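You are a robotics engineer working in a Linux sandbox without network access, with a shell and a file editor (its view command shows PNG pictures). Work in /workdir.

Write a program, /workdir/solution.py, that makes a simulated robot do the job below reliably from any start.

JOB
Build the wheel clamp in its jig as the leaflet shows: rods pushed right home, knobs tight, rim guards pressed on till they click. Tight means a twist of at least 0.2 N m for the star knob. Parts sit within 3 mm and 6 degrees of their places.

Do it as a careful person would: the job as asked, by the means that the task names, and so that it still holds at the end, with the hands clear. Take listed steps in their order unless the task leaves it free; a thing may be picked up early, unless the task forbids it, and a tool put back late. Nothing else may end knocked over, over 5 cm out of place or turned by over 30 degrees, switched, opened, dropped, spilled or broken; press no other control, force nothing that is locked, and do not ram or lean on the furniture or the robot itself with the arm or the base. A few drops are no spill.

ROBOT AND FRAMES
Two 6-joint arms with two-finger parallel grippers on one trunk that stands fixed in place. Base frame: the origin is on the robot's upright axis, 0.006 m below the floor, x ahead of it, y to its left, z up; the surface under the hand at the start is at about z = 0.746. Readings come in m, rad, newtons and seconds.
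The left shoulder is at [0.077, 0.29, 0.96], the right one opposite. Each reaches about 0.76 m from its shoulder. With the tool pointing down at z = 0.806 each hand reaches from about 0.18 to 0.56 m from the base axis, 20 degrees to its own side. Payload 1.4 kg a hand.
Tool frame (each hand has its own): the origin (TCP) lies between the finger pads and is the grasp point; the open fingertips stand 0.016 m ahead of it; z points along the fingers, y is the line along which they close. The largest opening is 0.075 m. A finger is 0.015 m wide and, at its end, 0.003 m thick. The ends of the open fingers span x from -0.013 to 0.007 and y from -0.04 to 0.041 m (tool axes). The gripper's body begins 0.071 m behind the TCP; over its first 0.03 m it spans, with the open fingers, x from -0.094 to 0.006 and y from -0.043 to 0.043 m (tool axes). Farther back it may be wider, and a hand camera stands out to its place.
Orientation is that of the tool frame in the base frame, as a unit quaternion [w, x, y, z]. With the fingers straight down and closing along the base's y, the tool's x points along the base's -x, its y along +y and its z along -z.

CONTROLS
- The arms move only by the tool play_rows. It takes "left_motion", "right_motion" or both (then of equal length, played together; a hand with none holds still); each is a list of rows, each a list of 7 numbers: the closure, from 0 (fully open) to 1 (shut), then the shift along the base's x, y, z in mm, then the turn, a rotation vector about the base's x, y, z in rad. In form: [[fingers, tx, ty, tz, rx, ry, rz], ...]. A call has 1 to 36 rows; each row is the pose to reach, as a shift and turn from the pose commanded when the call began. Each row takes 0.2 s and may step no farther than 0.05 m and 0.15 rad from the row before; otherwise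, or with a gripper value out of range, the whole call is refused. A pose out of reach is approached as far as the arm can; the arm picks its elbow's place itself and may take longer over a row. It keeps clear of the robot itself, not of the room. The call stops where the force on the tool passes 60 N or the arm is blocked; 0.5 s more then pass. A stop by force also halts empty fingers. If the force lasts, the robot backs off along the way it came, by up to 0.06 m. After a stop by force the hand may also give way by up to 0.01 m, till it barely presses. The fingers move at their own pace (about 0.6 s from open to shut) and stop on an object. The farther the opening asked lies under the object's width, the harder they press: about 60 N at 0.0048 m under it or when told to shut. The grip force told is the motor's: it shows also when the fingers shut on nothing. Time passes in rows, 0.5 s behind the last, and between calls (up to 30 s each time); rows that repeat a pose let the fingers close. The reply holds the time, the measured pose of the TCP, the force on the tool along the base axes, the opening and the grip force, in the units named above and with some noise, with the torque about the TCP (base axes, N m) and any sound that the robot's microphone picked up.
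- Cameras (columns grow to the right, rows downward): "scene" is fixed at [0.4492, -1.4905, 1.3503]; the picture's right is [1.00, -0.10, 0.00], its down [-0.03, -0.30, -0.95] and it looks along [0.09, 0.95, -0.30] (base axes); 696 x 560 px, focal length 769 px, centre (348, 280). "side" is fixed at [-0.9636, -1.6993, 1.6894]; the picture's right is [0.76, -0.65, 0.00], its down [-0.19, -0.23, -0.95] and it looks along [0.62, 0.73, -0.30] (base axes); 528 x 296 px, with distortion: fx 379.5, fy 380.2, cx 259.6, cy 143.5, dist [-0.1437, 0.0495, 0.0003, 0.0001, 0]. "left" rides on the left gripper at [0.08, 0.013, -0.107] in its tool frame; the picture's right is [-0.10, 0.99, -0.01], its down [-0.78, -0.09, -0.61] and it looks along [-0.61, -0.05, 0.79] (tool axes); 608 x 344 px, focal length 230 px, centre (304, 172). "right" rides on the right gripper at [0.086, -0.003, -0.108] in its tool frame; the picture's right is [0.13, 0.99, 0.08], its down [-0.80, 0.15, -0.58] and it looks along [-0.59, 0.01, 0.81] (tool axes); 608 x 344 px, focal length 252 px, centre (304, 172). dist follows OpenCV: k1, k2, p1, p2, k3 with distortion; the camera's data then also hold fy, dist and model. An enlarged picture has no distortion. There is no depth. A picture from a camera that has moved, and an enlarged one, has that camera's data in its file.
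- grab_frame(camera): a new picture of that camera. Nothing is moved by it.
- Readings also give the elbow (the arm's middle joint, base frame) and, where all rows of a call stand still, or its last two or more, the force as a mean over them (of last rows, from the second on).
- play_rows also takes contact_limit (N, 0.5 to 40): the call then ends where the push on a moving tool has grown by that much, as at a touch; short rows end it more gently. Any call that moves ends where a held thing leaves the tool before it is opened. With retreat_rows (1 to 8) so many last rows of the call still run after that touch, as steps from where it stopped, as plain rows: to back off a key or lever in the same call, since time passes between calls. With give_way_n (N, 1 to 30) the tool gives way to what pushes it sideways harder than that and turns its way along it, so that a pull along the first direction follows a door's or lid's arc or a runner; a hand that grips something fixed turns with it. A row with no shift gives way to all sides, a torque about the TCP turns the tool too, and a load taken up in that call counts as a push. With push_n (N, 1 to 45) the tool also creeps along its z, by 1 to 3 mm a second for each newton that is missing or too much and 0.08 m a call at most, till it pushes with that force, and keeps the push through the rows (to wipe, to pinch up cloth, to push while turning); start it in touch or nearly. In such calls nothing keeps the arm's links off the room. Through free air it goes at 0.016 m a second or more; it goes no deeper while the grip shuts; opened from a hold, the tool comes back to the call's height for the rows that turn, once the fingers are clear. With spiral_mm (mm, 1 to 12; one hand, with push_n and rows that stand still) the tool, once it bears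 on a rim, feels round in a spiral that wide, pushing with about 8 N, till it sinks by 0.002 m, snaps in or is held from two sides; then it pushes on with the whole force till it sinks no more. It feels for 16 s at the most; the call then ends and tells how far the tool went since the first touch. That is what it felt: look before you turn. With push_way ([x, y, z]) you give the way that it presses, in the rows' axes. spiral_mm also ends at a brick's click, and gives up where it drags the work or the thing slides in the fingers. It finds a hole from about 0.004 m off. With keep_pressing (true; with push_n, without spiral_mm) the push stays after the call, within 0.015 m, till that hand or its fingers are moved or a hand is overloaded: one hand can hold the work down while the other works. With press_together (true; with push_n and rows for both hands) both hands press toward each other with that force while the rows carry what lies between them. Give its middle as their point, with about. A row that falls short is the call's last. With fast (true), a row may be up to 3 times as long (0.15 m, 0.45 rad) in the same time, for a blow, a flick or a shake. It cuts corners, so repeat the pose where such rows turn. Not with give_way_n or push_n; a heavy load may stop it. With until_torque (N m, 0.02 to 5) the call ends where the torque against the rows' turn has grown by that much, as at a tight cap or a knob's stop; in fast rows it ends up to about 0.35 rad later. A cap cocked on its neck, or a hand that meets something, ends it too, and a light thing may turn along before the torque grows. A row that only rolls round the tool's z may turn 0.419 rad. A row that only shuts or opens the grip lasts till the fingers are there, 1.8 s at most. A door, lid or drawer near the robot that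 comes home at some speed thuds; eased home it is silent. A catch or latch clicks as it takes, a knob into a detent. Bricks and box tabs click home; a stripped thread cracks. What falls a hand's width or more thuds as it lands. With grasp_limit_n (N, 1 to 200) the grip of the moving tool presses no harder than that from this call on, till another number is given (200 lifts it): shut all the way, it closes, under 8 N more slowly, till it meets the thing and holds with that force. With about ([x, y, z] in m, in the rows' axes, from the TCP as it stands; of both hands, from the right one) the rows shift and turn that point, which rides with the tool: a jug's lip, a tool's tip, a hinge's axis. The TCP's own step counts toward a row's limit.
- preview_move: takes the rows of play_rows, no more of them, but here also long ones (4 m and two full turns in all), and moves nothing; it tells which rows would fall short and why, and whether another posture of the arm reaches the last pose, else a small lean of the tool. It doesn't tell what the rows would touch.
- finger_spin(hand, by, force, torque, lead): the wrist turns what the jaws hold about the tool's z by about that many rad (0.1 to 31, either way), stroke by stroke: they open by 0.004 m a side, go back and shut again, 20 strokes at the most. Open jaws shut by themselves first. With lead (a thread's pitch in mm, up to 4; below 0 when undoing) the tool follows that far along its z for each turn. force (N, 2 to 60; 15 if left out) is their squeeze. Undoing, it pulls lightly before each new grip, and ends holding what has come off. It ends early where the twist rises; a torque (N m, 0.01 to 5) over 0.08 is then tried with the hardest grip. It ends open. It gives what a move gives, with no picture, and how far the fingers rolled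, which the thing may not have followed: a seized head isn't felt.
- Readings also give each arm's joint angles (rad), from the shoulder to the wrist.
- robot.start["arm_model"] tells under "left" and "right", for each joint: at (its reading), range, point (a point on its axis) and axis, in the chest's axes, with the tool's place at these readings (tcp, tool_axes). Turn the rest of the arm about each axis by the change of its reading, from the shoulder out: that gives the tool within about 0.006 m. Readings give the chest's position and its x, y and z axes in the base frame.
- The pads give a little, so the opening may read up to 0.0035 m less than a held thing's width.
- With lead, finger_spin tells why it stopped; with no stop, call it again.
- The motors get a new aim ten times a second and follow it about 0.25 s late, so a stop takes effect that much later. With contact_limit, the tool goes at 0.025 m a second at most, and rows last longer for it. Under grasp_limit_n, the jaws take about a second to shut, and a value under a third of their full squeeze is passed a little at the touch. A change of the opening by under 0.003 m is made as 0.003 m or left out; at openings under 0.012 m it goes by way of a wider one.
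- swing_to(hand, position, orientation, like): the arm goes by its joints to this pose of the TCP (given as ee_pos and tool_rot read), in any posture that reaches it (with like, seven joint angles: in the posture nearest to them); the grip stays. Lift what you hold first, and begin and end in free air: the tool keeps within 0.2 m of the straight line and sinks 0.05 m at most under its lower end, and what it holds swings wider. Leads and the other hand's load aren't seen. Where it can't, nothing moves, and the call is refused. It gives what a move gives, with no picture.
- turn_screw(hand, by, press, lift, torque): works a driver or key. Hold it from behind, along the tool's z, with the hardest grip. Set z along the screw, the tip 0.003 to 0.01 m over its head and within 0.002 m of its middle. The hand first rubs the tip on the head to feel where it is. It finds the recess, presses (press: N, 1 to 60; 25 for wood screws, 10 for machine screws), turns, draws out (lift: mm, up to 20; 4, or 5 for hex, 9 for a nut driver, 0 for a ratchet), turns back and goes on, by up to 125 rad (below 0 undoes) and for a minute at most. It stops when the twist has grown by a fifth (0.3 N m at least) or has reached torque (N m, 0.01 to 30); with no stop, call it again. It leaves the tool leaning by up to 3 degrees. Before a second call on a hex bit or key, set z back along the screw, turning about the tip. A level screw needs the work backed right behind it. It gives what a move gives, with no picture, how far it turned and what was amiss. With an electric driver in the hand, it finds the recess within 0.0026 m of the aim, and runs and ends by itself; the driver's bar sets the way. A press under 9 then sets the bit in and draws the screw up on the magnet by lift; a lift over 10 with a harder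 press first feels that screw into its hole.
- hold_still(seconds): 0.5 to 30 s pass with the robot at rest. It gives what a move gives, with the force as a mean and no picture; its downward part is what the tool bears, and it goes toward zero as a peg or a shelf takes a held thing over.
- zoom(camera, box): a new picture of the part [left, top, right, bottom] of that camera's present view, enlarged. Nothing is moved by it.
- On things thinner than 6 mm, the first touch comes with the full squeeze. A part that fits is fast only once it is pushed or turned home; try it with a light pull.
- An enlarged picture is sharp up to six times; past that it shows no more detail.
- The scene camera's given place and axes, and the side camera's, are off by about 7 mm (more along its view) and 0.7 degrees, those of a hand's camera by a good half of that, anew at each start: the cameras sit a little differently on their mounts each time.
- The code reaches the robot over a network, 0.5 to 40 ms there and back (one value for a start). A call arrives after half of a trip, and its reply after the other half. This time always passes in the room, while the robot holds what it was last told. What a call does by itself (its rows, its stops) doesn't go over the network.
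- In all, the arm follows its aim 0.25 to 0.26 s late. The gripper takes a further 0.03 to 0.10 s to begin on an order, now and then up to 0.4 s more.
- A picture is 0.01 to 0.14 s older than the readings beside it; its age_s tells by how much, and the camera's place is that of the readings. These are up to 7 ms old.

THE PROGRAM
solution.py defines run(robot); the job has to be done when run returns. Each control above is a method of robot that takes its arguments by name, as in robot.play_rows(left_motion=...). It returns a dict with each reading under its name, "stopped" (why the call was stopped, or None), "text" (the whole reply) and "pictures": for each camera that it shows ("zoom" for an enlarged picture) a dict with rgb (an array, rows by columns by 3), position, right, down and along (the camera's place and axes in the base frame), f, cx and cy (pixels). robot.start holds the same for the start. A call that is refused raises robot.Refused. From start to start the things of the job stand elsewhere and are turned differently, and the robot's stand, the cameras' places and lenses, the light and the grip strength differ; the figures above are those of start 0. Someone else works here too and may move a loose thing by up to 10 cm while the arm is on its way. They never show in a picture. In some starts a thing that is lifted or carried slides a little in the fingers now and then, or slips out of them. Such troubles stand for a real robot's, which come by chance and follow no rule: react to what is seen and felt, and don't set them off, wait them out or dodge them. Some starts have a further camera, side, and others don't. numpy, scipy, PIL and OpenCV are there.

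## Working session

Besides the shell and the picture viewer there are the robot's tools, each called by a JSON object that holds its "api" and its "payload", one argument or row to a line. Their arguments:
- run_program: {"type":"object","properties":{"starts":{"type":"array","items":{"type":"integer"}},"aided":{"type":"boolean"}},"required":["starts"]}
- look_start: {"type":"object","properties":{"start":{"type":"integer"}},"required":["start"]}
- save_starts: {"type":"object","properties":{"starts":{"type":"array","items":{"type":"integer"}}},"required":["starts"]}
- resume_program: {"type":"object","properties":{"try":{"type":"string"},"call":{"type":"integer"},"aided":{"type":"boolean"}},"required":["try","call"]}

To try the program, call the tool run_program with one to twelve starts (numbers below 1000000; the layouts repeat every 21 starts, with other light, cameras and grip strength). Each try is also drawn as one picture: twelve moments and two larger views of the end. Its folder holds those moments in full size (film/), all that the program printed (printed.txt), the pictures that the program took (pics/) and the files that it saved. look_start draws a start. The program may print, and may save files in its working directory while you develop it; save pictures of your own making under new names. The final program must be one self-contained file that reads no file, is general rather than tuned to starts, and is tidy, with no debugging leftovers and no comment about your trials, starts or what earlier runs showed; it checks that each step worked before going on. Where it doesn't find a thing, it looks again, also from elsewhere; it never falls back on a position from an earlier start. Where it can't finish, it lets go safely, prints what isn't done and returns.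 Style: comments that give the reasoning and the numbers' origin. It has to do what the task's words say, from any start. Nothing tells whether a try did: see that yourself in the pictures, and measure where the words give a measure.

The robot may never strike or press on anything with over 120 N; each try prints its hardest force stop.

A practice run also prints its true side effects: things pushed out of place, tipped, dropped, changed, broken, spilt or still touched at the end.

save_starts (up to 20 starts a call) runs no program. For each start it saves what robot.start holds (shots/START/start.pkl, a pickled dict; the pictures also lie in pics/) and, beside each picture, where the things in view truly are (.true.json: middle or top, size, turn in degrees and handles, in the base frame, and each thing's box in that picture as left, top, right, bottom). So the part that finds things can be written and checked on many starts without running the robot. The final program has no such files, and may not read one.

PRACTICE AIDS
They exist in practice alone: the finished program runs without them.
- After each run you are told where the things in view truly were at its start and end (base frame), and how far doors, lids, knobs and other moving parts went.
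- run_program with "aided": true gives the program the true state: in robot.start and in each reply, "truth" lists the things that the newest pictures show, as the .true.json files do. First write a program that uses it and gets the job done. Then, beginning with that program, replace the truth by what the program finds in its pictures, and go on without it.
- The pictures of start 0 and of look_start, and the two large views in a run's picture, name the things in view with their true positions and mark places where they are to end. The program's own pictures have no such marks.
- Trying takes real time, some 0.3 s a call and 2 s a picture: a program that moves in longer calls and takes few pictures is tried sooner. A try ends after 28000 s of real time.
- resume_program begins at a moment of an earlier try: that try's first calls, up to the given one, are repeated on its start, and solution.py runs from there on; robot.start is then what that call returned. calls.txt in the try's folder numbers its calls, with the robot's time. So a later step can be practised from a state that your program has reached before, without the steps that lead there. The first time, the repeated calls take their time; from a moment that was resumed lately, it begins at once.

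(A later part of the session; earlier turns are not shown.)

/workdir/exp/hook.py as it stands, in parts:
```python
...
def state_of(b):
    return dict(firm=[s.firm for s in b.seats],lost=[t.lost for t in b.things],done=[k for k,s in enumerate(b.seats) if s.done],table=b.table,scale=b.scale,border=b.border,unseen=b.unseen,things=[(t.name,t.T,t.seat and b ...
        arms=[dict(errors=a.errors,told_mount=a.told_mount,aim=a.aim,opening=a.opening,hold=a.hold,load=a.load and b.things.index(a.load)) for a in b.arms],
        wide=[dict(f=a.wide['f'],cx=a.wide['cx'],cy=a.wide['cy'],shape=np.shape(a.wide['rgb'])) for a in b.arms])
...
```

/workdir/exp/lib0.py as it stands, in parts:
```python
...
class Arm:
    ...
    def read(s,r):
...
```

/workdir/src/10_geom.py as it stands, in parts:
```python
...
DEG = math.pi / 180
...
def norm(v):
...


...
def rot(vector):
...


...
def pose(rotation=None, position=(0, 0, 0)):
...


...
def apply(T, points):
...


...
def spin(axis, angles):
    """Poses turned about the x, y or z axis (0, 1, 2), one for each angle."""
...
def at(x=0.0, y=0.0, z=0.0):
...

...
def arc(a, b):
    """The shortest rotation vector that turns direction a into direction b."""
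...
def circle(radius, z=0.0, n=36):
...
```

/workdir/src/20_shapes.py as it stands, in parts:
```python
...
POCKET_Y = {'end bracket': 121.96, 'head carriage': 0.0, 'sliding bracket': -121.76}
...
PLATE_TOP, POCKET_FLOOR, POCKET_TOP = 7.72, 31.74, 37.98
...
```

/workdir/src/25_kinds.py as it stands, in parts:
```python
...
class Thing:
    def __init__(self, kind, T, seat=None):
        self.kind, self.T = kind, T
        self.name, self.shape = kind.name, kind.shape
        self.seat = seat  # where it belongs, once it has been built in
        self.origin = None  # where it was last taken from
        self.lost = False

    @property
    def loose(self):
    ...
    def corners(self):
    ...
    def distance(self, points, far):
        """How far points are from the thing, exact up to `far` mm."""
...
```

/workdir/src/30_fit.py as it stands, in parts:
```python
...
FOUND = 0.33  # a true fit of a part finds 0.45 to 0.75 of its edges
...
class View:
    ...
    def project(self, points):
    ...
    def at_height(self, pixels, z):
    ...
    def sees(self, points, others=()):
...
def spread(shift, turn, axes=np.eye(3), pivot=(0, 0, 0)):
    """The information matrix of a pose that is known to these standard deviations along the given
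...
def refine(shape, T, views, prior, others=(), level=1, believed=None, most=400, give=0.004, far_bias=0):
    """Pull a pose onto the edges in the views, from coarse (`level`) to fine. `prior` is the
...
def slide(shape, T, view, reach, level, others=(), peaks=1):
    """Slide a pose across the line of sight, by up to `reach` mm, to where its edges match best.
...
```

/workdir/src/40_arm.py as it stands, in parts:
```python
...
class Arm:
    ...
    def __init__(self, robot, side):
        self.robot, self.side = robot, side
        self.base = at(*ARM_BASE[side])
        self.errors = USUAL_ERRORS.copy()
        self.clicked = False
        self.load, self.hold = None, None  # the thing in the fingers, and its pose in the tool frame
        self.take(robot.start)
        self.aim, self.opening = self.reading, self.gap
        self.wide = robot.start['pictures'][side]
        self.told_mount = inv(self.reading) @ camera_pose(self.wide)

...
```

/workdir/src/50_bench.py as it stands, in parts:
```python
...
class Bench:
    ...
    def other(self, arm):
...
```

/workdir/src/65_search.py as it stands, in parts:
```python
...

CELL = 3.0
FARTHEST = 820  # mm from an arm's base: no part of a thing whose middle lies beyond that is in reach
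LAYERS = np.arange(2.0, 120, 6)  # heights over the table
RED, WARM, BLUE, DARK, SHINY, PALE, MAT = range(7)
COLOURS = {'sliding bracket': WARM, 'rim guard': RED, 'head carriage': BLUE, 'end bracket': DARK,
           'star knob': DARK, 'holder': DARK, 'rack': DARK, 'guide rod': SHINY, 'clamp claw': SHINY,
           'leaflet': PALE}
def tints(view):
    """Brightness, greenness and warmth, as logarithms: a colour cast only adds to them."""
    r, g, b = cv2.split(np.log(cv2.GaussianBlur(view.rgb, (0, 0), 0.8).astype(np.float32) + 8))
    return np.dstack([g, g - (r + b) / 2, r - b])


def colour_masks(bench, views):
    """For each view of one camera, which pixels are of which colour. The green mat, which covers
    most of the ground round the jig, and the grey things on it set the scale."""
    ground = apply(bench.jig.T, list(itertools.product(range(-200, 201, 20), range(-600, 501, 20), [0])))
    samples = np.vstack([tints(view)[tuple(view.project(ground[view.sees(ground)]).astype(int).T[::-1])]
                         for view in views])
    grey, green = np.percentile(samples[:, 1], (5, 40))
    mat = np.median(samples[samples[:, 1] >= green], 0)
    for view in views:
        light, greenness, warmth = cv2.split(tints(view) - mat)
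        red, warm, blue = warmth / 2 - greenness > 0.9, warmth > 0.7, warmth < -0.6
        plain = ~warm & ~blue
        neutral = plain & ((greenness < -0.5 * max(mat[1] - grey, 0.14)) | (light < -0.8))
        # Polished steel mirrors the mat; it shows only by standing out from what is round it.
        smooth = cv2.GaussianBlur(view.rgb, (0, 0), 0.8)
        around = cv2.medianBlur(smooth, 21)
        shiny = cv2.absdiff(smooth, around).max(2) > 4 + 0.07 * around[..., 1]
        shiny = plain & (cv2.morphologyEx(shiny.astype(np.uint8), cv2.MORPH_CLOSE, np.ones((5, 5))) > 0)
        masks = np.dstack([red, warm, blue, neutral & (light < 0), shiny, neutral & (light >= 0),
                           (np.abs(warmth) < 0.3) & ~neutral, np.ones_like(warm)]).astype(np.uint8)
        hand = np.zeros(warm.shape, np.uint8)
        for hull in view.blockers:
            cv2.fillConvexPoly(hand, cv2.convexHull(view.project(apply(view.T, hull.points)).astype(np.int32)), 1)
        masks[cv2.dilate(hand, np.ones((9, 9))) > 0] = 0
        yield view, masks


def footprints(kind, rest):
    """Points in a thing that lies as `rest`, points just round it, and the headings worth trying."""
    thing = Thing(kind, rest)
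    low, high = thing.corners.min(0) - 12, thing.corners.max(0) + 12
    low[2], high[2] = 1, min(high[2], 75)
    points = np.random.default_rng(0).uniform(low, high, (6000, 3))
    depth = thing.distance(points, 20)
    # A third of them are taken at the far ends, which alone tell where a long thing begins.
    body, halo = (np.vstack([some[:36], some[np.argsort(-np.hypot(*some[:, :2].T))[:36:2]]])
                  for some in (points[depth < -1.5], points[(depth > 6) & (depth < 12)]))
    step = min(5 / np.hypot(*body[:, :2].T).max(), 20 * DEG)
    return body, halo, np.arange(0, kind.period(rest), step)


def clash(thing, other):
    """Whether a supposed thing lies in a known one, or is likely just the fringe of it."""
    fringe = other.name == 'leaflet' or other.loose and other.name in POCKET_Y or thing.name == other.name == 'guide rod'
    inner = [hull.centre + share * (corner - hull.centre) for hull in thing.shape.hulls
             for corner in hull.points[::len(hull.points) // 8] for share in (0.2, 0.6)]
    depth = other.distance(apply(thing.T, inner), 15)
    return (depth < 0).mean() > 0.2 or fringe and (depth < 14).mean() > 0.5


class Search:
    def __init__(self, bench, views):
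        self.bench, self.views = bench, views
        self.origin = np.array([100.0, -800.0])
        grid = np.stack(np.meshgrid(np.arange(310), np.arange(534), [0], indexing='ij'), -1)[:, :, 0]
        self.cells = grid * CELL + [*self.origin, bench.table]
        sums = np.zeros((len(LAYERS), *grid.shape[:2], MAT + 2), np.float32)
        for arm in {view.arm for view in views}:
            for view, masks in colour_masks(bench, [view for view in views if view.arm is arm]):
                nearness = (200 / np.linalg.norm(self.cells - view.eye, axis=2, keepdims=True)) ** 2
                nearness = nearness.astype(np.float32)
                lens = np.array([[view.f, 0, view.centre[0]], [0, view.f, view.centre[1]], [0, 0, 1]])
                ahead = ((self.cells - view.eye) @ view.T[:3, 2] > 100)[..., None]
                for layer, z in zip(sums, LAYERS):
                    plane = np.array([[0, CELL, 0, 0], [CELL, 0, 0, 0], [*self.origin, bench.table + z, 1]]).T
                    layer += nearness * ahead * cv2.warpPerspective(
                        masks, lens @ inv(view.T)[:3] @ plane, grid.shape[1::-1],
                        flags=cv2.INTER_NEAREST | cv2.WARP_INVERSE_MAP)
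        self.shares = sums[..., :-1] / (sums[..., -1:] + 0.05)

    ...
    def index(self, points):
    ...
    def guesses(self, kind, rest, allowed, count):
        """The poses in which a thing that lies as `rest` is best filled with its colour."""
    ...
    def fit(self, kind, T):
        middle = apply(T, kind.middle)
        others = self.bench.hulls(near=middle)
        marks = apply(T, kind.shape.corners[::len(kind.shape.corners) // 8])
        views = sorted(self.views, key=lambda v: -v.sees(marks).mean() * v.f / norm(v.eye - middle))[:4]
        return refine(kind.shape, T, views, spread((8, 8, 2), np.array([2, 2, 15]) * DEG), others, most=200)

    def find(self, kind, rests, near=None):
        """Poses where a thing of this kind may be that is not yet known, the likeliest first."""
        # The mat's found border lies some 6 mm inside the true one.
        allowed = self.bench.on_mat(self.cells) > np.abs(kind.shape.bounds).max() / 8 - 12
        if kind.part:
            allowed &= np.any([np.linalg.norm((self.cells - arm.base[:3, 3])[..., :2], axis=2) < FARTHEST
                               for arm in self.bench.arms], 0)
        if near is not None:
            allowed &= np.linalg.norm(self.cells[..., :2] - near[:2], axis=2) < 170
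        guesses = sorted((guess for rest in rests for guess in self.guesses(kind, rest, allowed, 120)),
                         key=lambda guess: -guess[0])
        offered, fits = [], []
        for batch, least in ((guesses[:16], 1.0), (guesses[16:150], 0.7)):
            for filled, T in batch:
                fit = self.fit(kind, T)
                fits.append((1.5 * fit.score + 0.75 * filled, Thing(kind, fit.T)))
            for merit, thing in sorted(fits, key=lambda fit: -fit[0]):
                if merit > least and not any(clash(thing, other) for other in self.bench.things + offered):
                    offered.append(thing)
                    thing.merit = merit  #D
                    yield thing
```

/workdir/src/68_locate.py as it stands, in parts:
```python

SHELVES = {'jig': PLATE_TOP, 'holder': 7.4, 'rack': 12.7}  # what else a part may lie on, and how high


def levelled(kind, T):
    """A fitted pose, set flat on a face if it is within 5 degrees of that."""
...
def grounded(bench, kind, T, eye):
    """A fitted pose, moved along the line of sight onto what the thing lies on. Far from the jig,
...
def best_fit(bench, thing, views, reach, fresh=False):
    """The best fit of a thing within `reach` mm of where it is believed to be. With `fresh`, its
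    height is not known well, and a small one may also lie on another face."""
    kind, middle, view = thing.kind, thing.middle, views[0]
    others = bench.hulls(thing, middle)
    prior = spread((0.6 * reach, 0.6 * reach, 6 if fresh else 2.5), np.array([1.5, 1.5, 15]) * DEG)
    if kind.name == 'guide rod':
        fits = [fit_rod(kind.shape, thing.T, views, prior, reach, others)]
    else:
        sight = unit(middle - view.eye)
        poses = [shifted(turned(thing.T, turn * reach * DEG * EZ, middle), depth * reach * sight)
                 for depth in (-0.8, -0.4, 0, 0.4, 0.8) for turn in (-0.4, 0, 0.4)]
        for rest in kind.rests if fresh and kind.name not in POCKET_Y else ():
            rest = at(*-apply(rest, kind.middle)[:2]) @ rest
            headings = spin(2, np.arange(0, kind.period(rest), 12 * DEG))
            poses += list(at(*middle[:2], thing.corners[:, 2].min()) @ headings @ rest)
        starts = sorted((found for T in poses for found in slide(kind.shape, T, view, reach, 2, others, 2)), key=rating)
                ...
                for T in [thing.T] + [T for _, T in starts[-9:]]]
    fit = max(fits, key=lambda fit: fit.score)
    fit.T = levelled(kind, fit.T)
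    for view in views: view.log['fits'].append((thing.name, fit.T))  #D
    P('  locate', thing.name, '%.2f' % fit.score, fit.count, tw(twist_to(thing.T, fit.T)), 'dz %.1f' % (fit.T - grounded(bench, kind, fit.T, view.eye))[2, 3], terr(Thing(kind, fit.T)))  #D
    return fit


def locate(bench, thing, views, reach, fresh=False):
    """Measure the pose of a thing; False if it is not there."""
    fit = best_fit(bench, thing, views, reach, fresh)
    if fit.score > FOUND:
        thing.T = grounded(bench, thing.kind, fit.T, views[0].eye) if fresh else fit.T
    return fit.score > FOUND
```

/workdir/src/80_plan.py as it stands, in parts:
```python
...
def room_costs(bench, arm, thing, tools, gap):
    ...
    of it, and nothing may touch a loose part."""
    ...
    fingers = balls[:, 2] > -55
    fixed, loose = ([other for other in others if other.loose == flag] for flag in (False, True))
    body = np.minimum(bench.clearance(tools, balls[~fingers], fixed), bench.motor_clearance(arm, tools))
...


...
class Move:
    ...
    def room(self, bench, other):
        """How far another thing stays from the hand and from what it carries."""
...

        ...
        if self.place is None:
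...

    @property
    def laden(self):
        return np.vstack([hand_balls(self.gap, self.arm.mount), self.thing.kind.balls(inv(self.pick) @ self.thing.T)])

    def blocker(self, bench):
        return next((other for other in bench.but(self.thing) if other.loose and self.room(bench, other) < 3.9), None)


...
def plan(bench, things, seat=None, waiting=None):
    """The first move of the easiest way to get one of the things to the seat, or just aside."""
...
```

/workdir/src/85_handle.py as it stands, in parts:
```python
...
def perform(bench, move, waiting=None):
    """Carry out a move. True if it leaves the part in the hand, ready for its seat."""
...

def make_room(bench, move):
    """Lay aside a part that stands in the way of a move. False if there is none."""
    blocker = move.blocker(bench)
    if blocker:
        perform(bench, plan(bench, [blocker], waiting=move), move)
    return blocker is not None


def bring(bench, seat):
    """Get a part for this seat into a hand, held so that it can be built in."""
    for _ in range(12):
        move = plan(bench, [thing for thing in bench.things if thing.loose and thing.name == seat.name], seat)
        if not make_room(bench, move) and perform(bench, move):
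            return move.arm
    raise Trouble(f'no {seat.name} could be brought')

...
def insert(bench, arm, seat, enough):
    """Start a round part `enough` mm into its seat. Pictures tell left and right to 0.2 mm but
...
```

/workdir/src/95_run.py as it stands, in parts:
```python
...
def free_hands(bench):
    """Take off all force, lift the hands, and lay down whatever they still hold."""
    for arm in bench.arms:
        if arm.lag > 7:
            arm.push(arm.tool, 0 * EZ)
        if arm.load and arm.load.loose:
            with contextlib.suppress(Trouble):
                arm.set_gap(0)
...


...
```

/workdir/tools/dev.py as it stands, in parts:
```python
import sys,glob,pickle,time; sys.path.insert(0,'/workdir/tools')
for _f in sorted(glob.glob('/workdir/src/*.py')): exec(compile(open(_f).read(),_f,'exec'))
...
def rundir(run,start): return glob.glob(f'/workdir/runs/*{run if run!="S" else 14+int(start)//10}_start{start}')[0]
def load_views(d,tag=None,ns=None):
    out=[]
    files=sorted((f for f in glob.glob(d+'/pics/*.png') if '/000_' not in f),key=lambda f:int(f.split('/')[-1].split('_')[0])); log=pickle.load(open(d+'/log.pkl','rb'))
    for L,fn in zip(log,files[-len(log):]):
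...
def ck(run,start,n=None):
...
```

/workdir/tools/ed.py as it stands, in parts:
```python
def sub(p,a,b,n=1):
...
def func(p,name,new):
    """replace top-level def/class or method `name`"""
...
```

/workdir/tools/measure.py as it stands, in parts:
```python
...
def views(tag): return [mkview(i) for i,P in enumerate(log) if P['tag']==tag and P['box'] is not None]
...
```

```bash
cd /workdir && python3 - <<'E'
import sys; sys.path.insert(0,'tools')
from ed import *
# nested blockers
sub('25_',"        self.lost = False\n","        self.lost = False\n        self.waiting = False  # for another part to be laid aside\n")
sub('25_',"""    @property
    def middle(self):
        return apply(self.T, self.kind""","""    @property
    def movable(self):
        return self.loose and not self.waiting

    @property
    def middle(self):
        return apply(self.T, self.kind""")
sub('80_',"if other.loose == flag]","if other.movable == flag]")
sub('80_',"if other.loose and self.room(bench, other) < 3.9","if other.movable and self.room(bench, other) < 3.9")
func('85_','make_room','''
def make_room(bench, move):
    """Lay aside a part that stands in the way of a move, or one that is in its way in turn.
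    False if there is none."""
    blocker = move.blocker(bench)
    if blocker:
        move.thing.waiting = True
        try:
            aside = plan(bench, [blocker], waiting=move)
            if not make_room(bench, aside):
                perform(bench, aside, move)
        finally:
            move.thing.waiting = False
    return blocker is not None
''')
# round twin, expected position
sub('68_',"""    fit.T = levelled(kind, fit.T)
""","""    fit.T = levelled(kind, fit.T)
    if kind.round:
        fit.T[:3, :3] = rot(arc(thing.T[:3, 2], fit.T[:3, 2])) @ thing.T[:3, :3]
""")
func('68_','locate','''
def locate(bench, thing, views, reach, fresh=False):
    """Measure the pose of a thing; False if it is not there. Steel that mirrors the mat has faint
    edges, so less proof is asked of a claw that is right where it was."""
    fit = best_fit(bench, thing, views, reach, fresh)
    unmoved = thing.name == 'clamp claw' and norm((apply(fit.T, thing.kind.middle) - thing.middle)[:2]) < 5
    if fit.score < FOUND * (0.65 if unmoved else 1):
        return False
    thing.T = grounded(bench, thing.kind, fit.T, views[0].eye) if fresh else fit.T
    return True
''')
# palette and colour check
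sub('40_',"        self.clicked = False\n","        self.clicked = False\n        self.palette = None  # how its camera shows the mat\n")
s=open('src/65_search.py').read()
a=s.index('def colour_masks'); b=s.index('def footprints')
s=s[:a]+'''def palette_of(bench, views):
    """The tints in which a camera shows the mat, which covers most of the ground round the jig,
    and how much less green than that a pixel has to be to count as grey."""
    ground = apply(bench.jig.T, list(itertools.product(range(-200, 201, 20), range(-600, 501, 20), [0])))
    samples = np.vstack([tints_at(view, ground) for view in views])
    grey, green = np.percentile(samples[:, 1], (5, 40))
    mat = np.median(samples[samples[:, 1] >= green], 0)
    return mat, 0.5 * max(mat[1] - grey, 0.14)


def colour_masks(view):
    """Which pixels are of which colour; the last layer holds all that the hand leaves in sight."""
    mat, to_grey = view.arm.palette
    light, green, warmth = cv2.split(tints(view) - mat)
    red, warm, blue = warmth / 2 - green > 0.9, warmth > 0.7, warmth < -0.6
    plain = ~warm & ~blue
    neutral = plain & ((green < -to_grey) | (light < -0.8))
    # Polished steel mirrors the mat; it shows only by standing out from what is round it.
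    smooth = cv2.GaussianBlur(view.rgb, (0, 0), 0.8)
    around = cv2.medianBlur(smooth, 21)
    shiny = cv2.absdiff(smooth, around).max(2) > 4 + 0.07 * around[..., 1]
    shiny = plain & (cv2.morphologyEx(shiny.astype(np.uint8), cv2.MORPH_CLOSE, np.ones((5, 5))) > 0)
    masks = np.dstack([red, warm, blue, neutral & (light < 0), shiny, neutral & (light >= 0),
                       (np.abs(warmth) < 0.3) & ~neutral, np.ones_like(warm)]).astype(np.uint8)
    hand = np.zeros(warm.shape, np.uint8)
    for hull in view.blockers:
        cv2.fillConvexPoly(hand, cv2.convexHull(view.project(apply(view.T, hull.points)).astype(np.int32)), 1)
    masks[cv2.dilate(hand, np.ones((9, 9))) > 0] = 0
    return masks


def inner_points(shape):
    return np.array([hull.centre + share * (corner - hull.centre) for hull in shape.hulls
                     for corner in hull.points[::len(hull.points) // 8] for share in (0.2, 0.6)])


def shows_mat(view, shape, T, others):
    """The share of a supposed black part at which the picture shows bare mat."""
    mat, to_grey = view.arm.palette
    light, green, _ = (tints_at(view, apply(T, inner_points(shape)), others) - mat).T
    return ((green > -to_grey) & (light > -0.5)).sum() / max(len(light), 1)


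'''+s[b:]
s=s.replace('''def palette_of''','''def tints_at(view, points, others=()):
    x, y = np.round(view.project(points[view.sees(points, others)])).astype(int).T
    return tints(view)[y, x]


def palette_of''')
s=s.replace('''    r, g, b = cv2.split(np.log(cv2.GaussianBlur(view.rgb, (0, 0), 0.8).astype(np.float32) + 8))
    return np.dstack([g, g - (r + b) / 2, r - b])''','''    if 'tints' not in view.cache:
        r, g, b = cv2.split(np.log(cv2.GaussianBlur(view.rgb, (0, 0), 0.8).astype(np.float32) + 8))
        view.cache['tints'] = np.dstack([g, g - (r + b) / 2, r - b])
    return view.cache['tints']''')
a=s.index("        for arm in {view.arm for view in views}:"); b=s.index("        self.shares =")
body=s[a:b].split('\n')[2:]
s=s[:a]+'''        for arm in bench.arms:
            arm.palette = arm.palette or palette_of(bench, [view for view in views if view.arm is arm])
        for view in views:
            masks = colour_masks(view)
'''+'\n'.join(l[4:] for l in body)+s[b:]
open('src/65_search.py','w').write(s)
func('65_','clash','''
def clash(thing, other):
    """Whether a supposed thing lies in a known one, or is likely just the fringe of it."""
    rod = thing.name == 'guide rod'
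    fringe = other.name == 'leaflet' or other.loose and other.name in POCKET_Y or rod and other.name == thing.name
    depth = other.distance(apply(thing.T, inner_points(thing.shape)), 15)
    return (depth < 0).mean() > 0.2 or fringe and (depth < (28 if rod and other.name == 'leaflet' else 14)).mean() > 0.5
''')
sub('65_',"""        return refine(kind.shape, T, views, spread((8, 8, 2), np.array([2, 2, 15]) * DEG), others, most=200)
""",'''        play = 2 if kind.part else 0.1  # what is not a part stands flat on the table
        return refine(kind.shape, T, views, spread((8, 8, play), np.array([play, play, 15]) * DEG), others, most=200)

    def outlines(self, kind, count):
        """Guesses by outline alone, for a black part that stands on a black plate."""
        found = []
        for plate in [thing for thing in self.bench.things if thing.name in ('holder', 'jig')]:
            grid = [np.arange(low + 5, high, 25) for low, high in plate.shape.bounds.T[:2]]
            for spot in apply(plate.T, list(itertools.product(*grid, [SHELVES[plate.name] * self.bench.scale]))):
                view = max(self.views, key=lambda v: v.sees(circle(30, 25, 6) + spot).mean() ** 2 * v.f / norm(v.eye - spot))
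                score, T = max((found for turn in range(0, 60, 10) for found in slide(
                    kind.shape, at(*spot) @ spin(2, turn * DEG), view, 15, int(view.f > 2 * norm(view.eye - spot)))),
                    key=rating, default=(0, at(*spot)))
                found.append((score, pose(T[:3, :3], view.at_height(view.project(T[:3, 3]), spot[2]))))
        return [(0.7, T) for _, T in sorted(found, key=rating)[-count:]]
''')
sub('65_',"""        offered, fits = [], []
        for batch, least in ((guesses[:16], 1.0), (guesses[16:150], 0.7)):
""","""        offered, fits = [], []
        for batch, least in ((guesses[:16], 1.0), (guesses[16:150], 0.7)):
            if kind.name == 'star knob' and fits:
                batch += self.outlines(kind, 20)
""")
sub('68_',"SHELVES = {'jig': PLATE_TOP, 'holder': 7.4, 'rack': 12.7}  # what else a part may lie on, and how high\n\n\n","")
sub('65_',"CELL = 3.0\n","CELL = 3.0\nSHELVES = {'jig': PLATE_TOP, 'holder': 7.4, 'rack': 12.7}  # what else a part may lie on, and how high\n")
sub('68_',"""    fit = max(fits, key=lambda fit: fit.score)
    fit.T = levelled""","""    if COLOURS[kind.name] == DARK:
        # The edges of the black rack and holder can pass for a good part of such an outline.
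        for fit in fits:
            fit.score -= 2 * max(shows_mat(view, kind.shape, fit.T, others) - 0.03, 0)
    fit = max(fits, key=lambda fit: fit.score)
    fit.T = levelled""")
sub('exp/hook.py',"told_mount=a.told_mount,aim","told_mount=a.told_mount,palette=a.palette,aim")
E
head -5 src/68_locate.py; grep -n "def knob_shape" -A16 src/20_shapes.py
cat > /tmp/a.py <<'E'
import sys; sys.path.insert(0,'/workdir/tools')
from dev import *
for st in (8,9,10,11,12,13,14,18):
    b=ck('039',st); d=rundir('039',st); A={a.side:a for a in b.arms}
    log=pickle.load(open(d+'/log.pkl','rb'))
    V=load_views(d,ns=[L['n'] for L in log if 44<L['n']<100 and L['f']<300 or L['gap']>40 and any(n in('star knob','end bracket') for n,_ in L['fits'])])
    for v in V: v.arm=A[v.arm]
    for a in b.arms: a.palette=palette_of(b,[v for v in V if v.arm is a and v.n<100 and v.f<300])
    print(st,' '.join('%d:%.2f'%(v.n,s) for v in V for n,T in v.log['fits'] if n in('star knob','end bracket') for s in [shows_mat(v,b.kinds[n].shape,T,())] if s>0.0))
    if st in(14,18,12):
        b.things=[t for t in b.things if not t.kind.part and t.name!='leaflet']; S=Search(b,[v for v in V if v.n<100 and v.f<300]); t0=time.time()
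        L=next(S.find(b.kinds['leaflet'],b.kinds['leaflet'].rests)); print(L.middle,L.corners[:2].ravel()); b.things.append(L)
        k=b.kinds['star knob']; print([(t.middle.round(),round(t.merit,2)) for t in itertools.islice(S.find(k,k.rests[:1]),4)],time.time()-t0)
E
python3 /tmp/a.py
```

```text
def levelled(kind, T):
    """A fitted pose, set flat on a face if it is within 5 degrees of that."""
    up = kind.rests[np.argmin(np.abs(kind.rests[:, 2, 2] - T[2, 2])), 2, :3]
115:def knob_shape():
116-    shape = Shape()
117-    shape.lathe([(8.26, 0.4), (8.26, 15.25)])
118-    star = 16.72 + 1.85 * np.cos(6 * np.arange(72) * 5 * DEG)
119-    levels = ((1, 15.25), (1, 25.5), (0.856, KNOB_HEIGHT))
120-    shape.loft([circle(k * star, z, 72) for k, z in levels], round_=True, soft=(1,), solid=False)
121-    shape.hulls.append(Hull([circle(k * 14.5, z, 12) for k, z in levels]))
122-    for lobes in spin(2, np.arange(3) * 60 * DEG):
123-        shape.hulls.append(Hull([apply(lobes, rectangle(17, 2.8, z)) for z in (15.25, 25.5)]))
124-    return shape
125-
126-
127-def finger_edges(gap):
128-    """The edges of the hand's own fingers that its camera sees, in the tool frame."""
129-    shape = Shape()
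130-    wires = ([(7.0, 2.91, 15), (7.19, 7.61, -11.93), (7.45, 22.16, -47.3), (7.49, 23.65, -52)],
131-             [(-3.55, 0.03, 15.5), (-17.37, 0.08, 0), (-40, 1.67, -24.98)],
8 140:0.01 623:0.01 625:0.21
9 
10 116:0.34 163:0.01 189:0.08
11 264:0.01 532:0.01 535:0.04
12 
[718.6   37.69 855.7 ] [ 664.04 -181.79  729.33  611.64  236.95  729.29]
[(array([ 591., -289.,  743.]), np.float32(1.35)), (array([ 724., -290.,  744.]), np.float32(1.17)), (array([280., 539., 744.]), np.float32(0.82)), (array([370., 183., 750.]), 0.79)] 4.258737802505493
13 113:0.31 210:0.04
14 168:0.07
[692.64  -5.43 861.21] [ 551.01 -182.32  735.62  679.    219.8   733.9 ]
[(array([ 444., -390.,  748.]), np.float32(1.5)), (array([ 294., -440.,  758.]), 1.17), (array([561., 386., 747.]), np.float32(0.81)), (array([501., 252., 747.]), np.float32(0.79))] 4.250174283981323
18 121:0.04 209:0.15 233:0.01 252:0.01 255:0.17 258:0.12 260:0.08 279:0.19 564:0.20 566:0.20 767:0.20 769:0.20 771:0.20 773:0.20 775:0.20 777:0.20 779:0.20 781:0.20 783:0.20 785:0.20 787:0.20 789:0.20 793:0.20 795:0.20 797:0.20 799:0.20 801:0.20 803:0.20 805:0.20 826:0.20 828:0.80 830:0.80 833:0.20 1199:0.20
[770.69 148.48 862.66] [710.17 -69.27 736.   669.19 350.74 736.52]
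[(array([ 621., -134.,  750.]), np.float32(1.41)), (array([ 361., -122.,  757.]), 1.17), (array([369., 387., 753.]), np.float32(0.79)), (array([534., 367., 755.]), 0.76)] 3.1985223293304443
```

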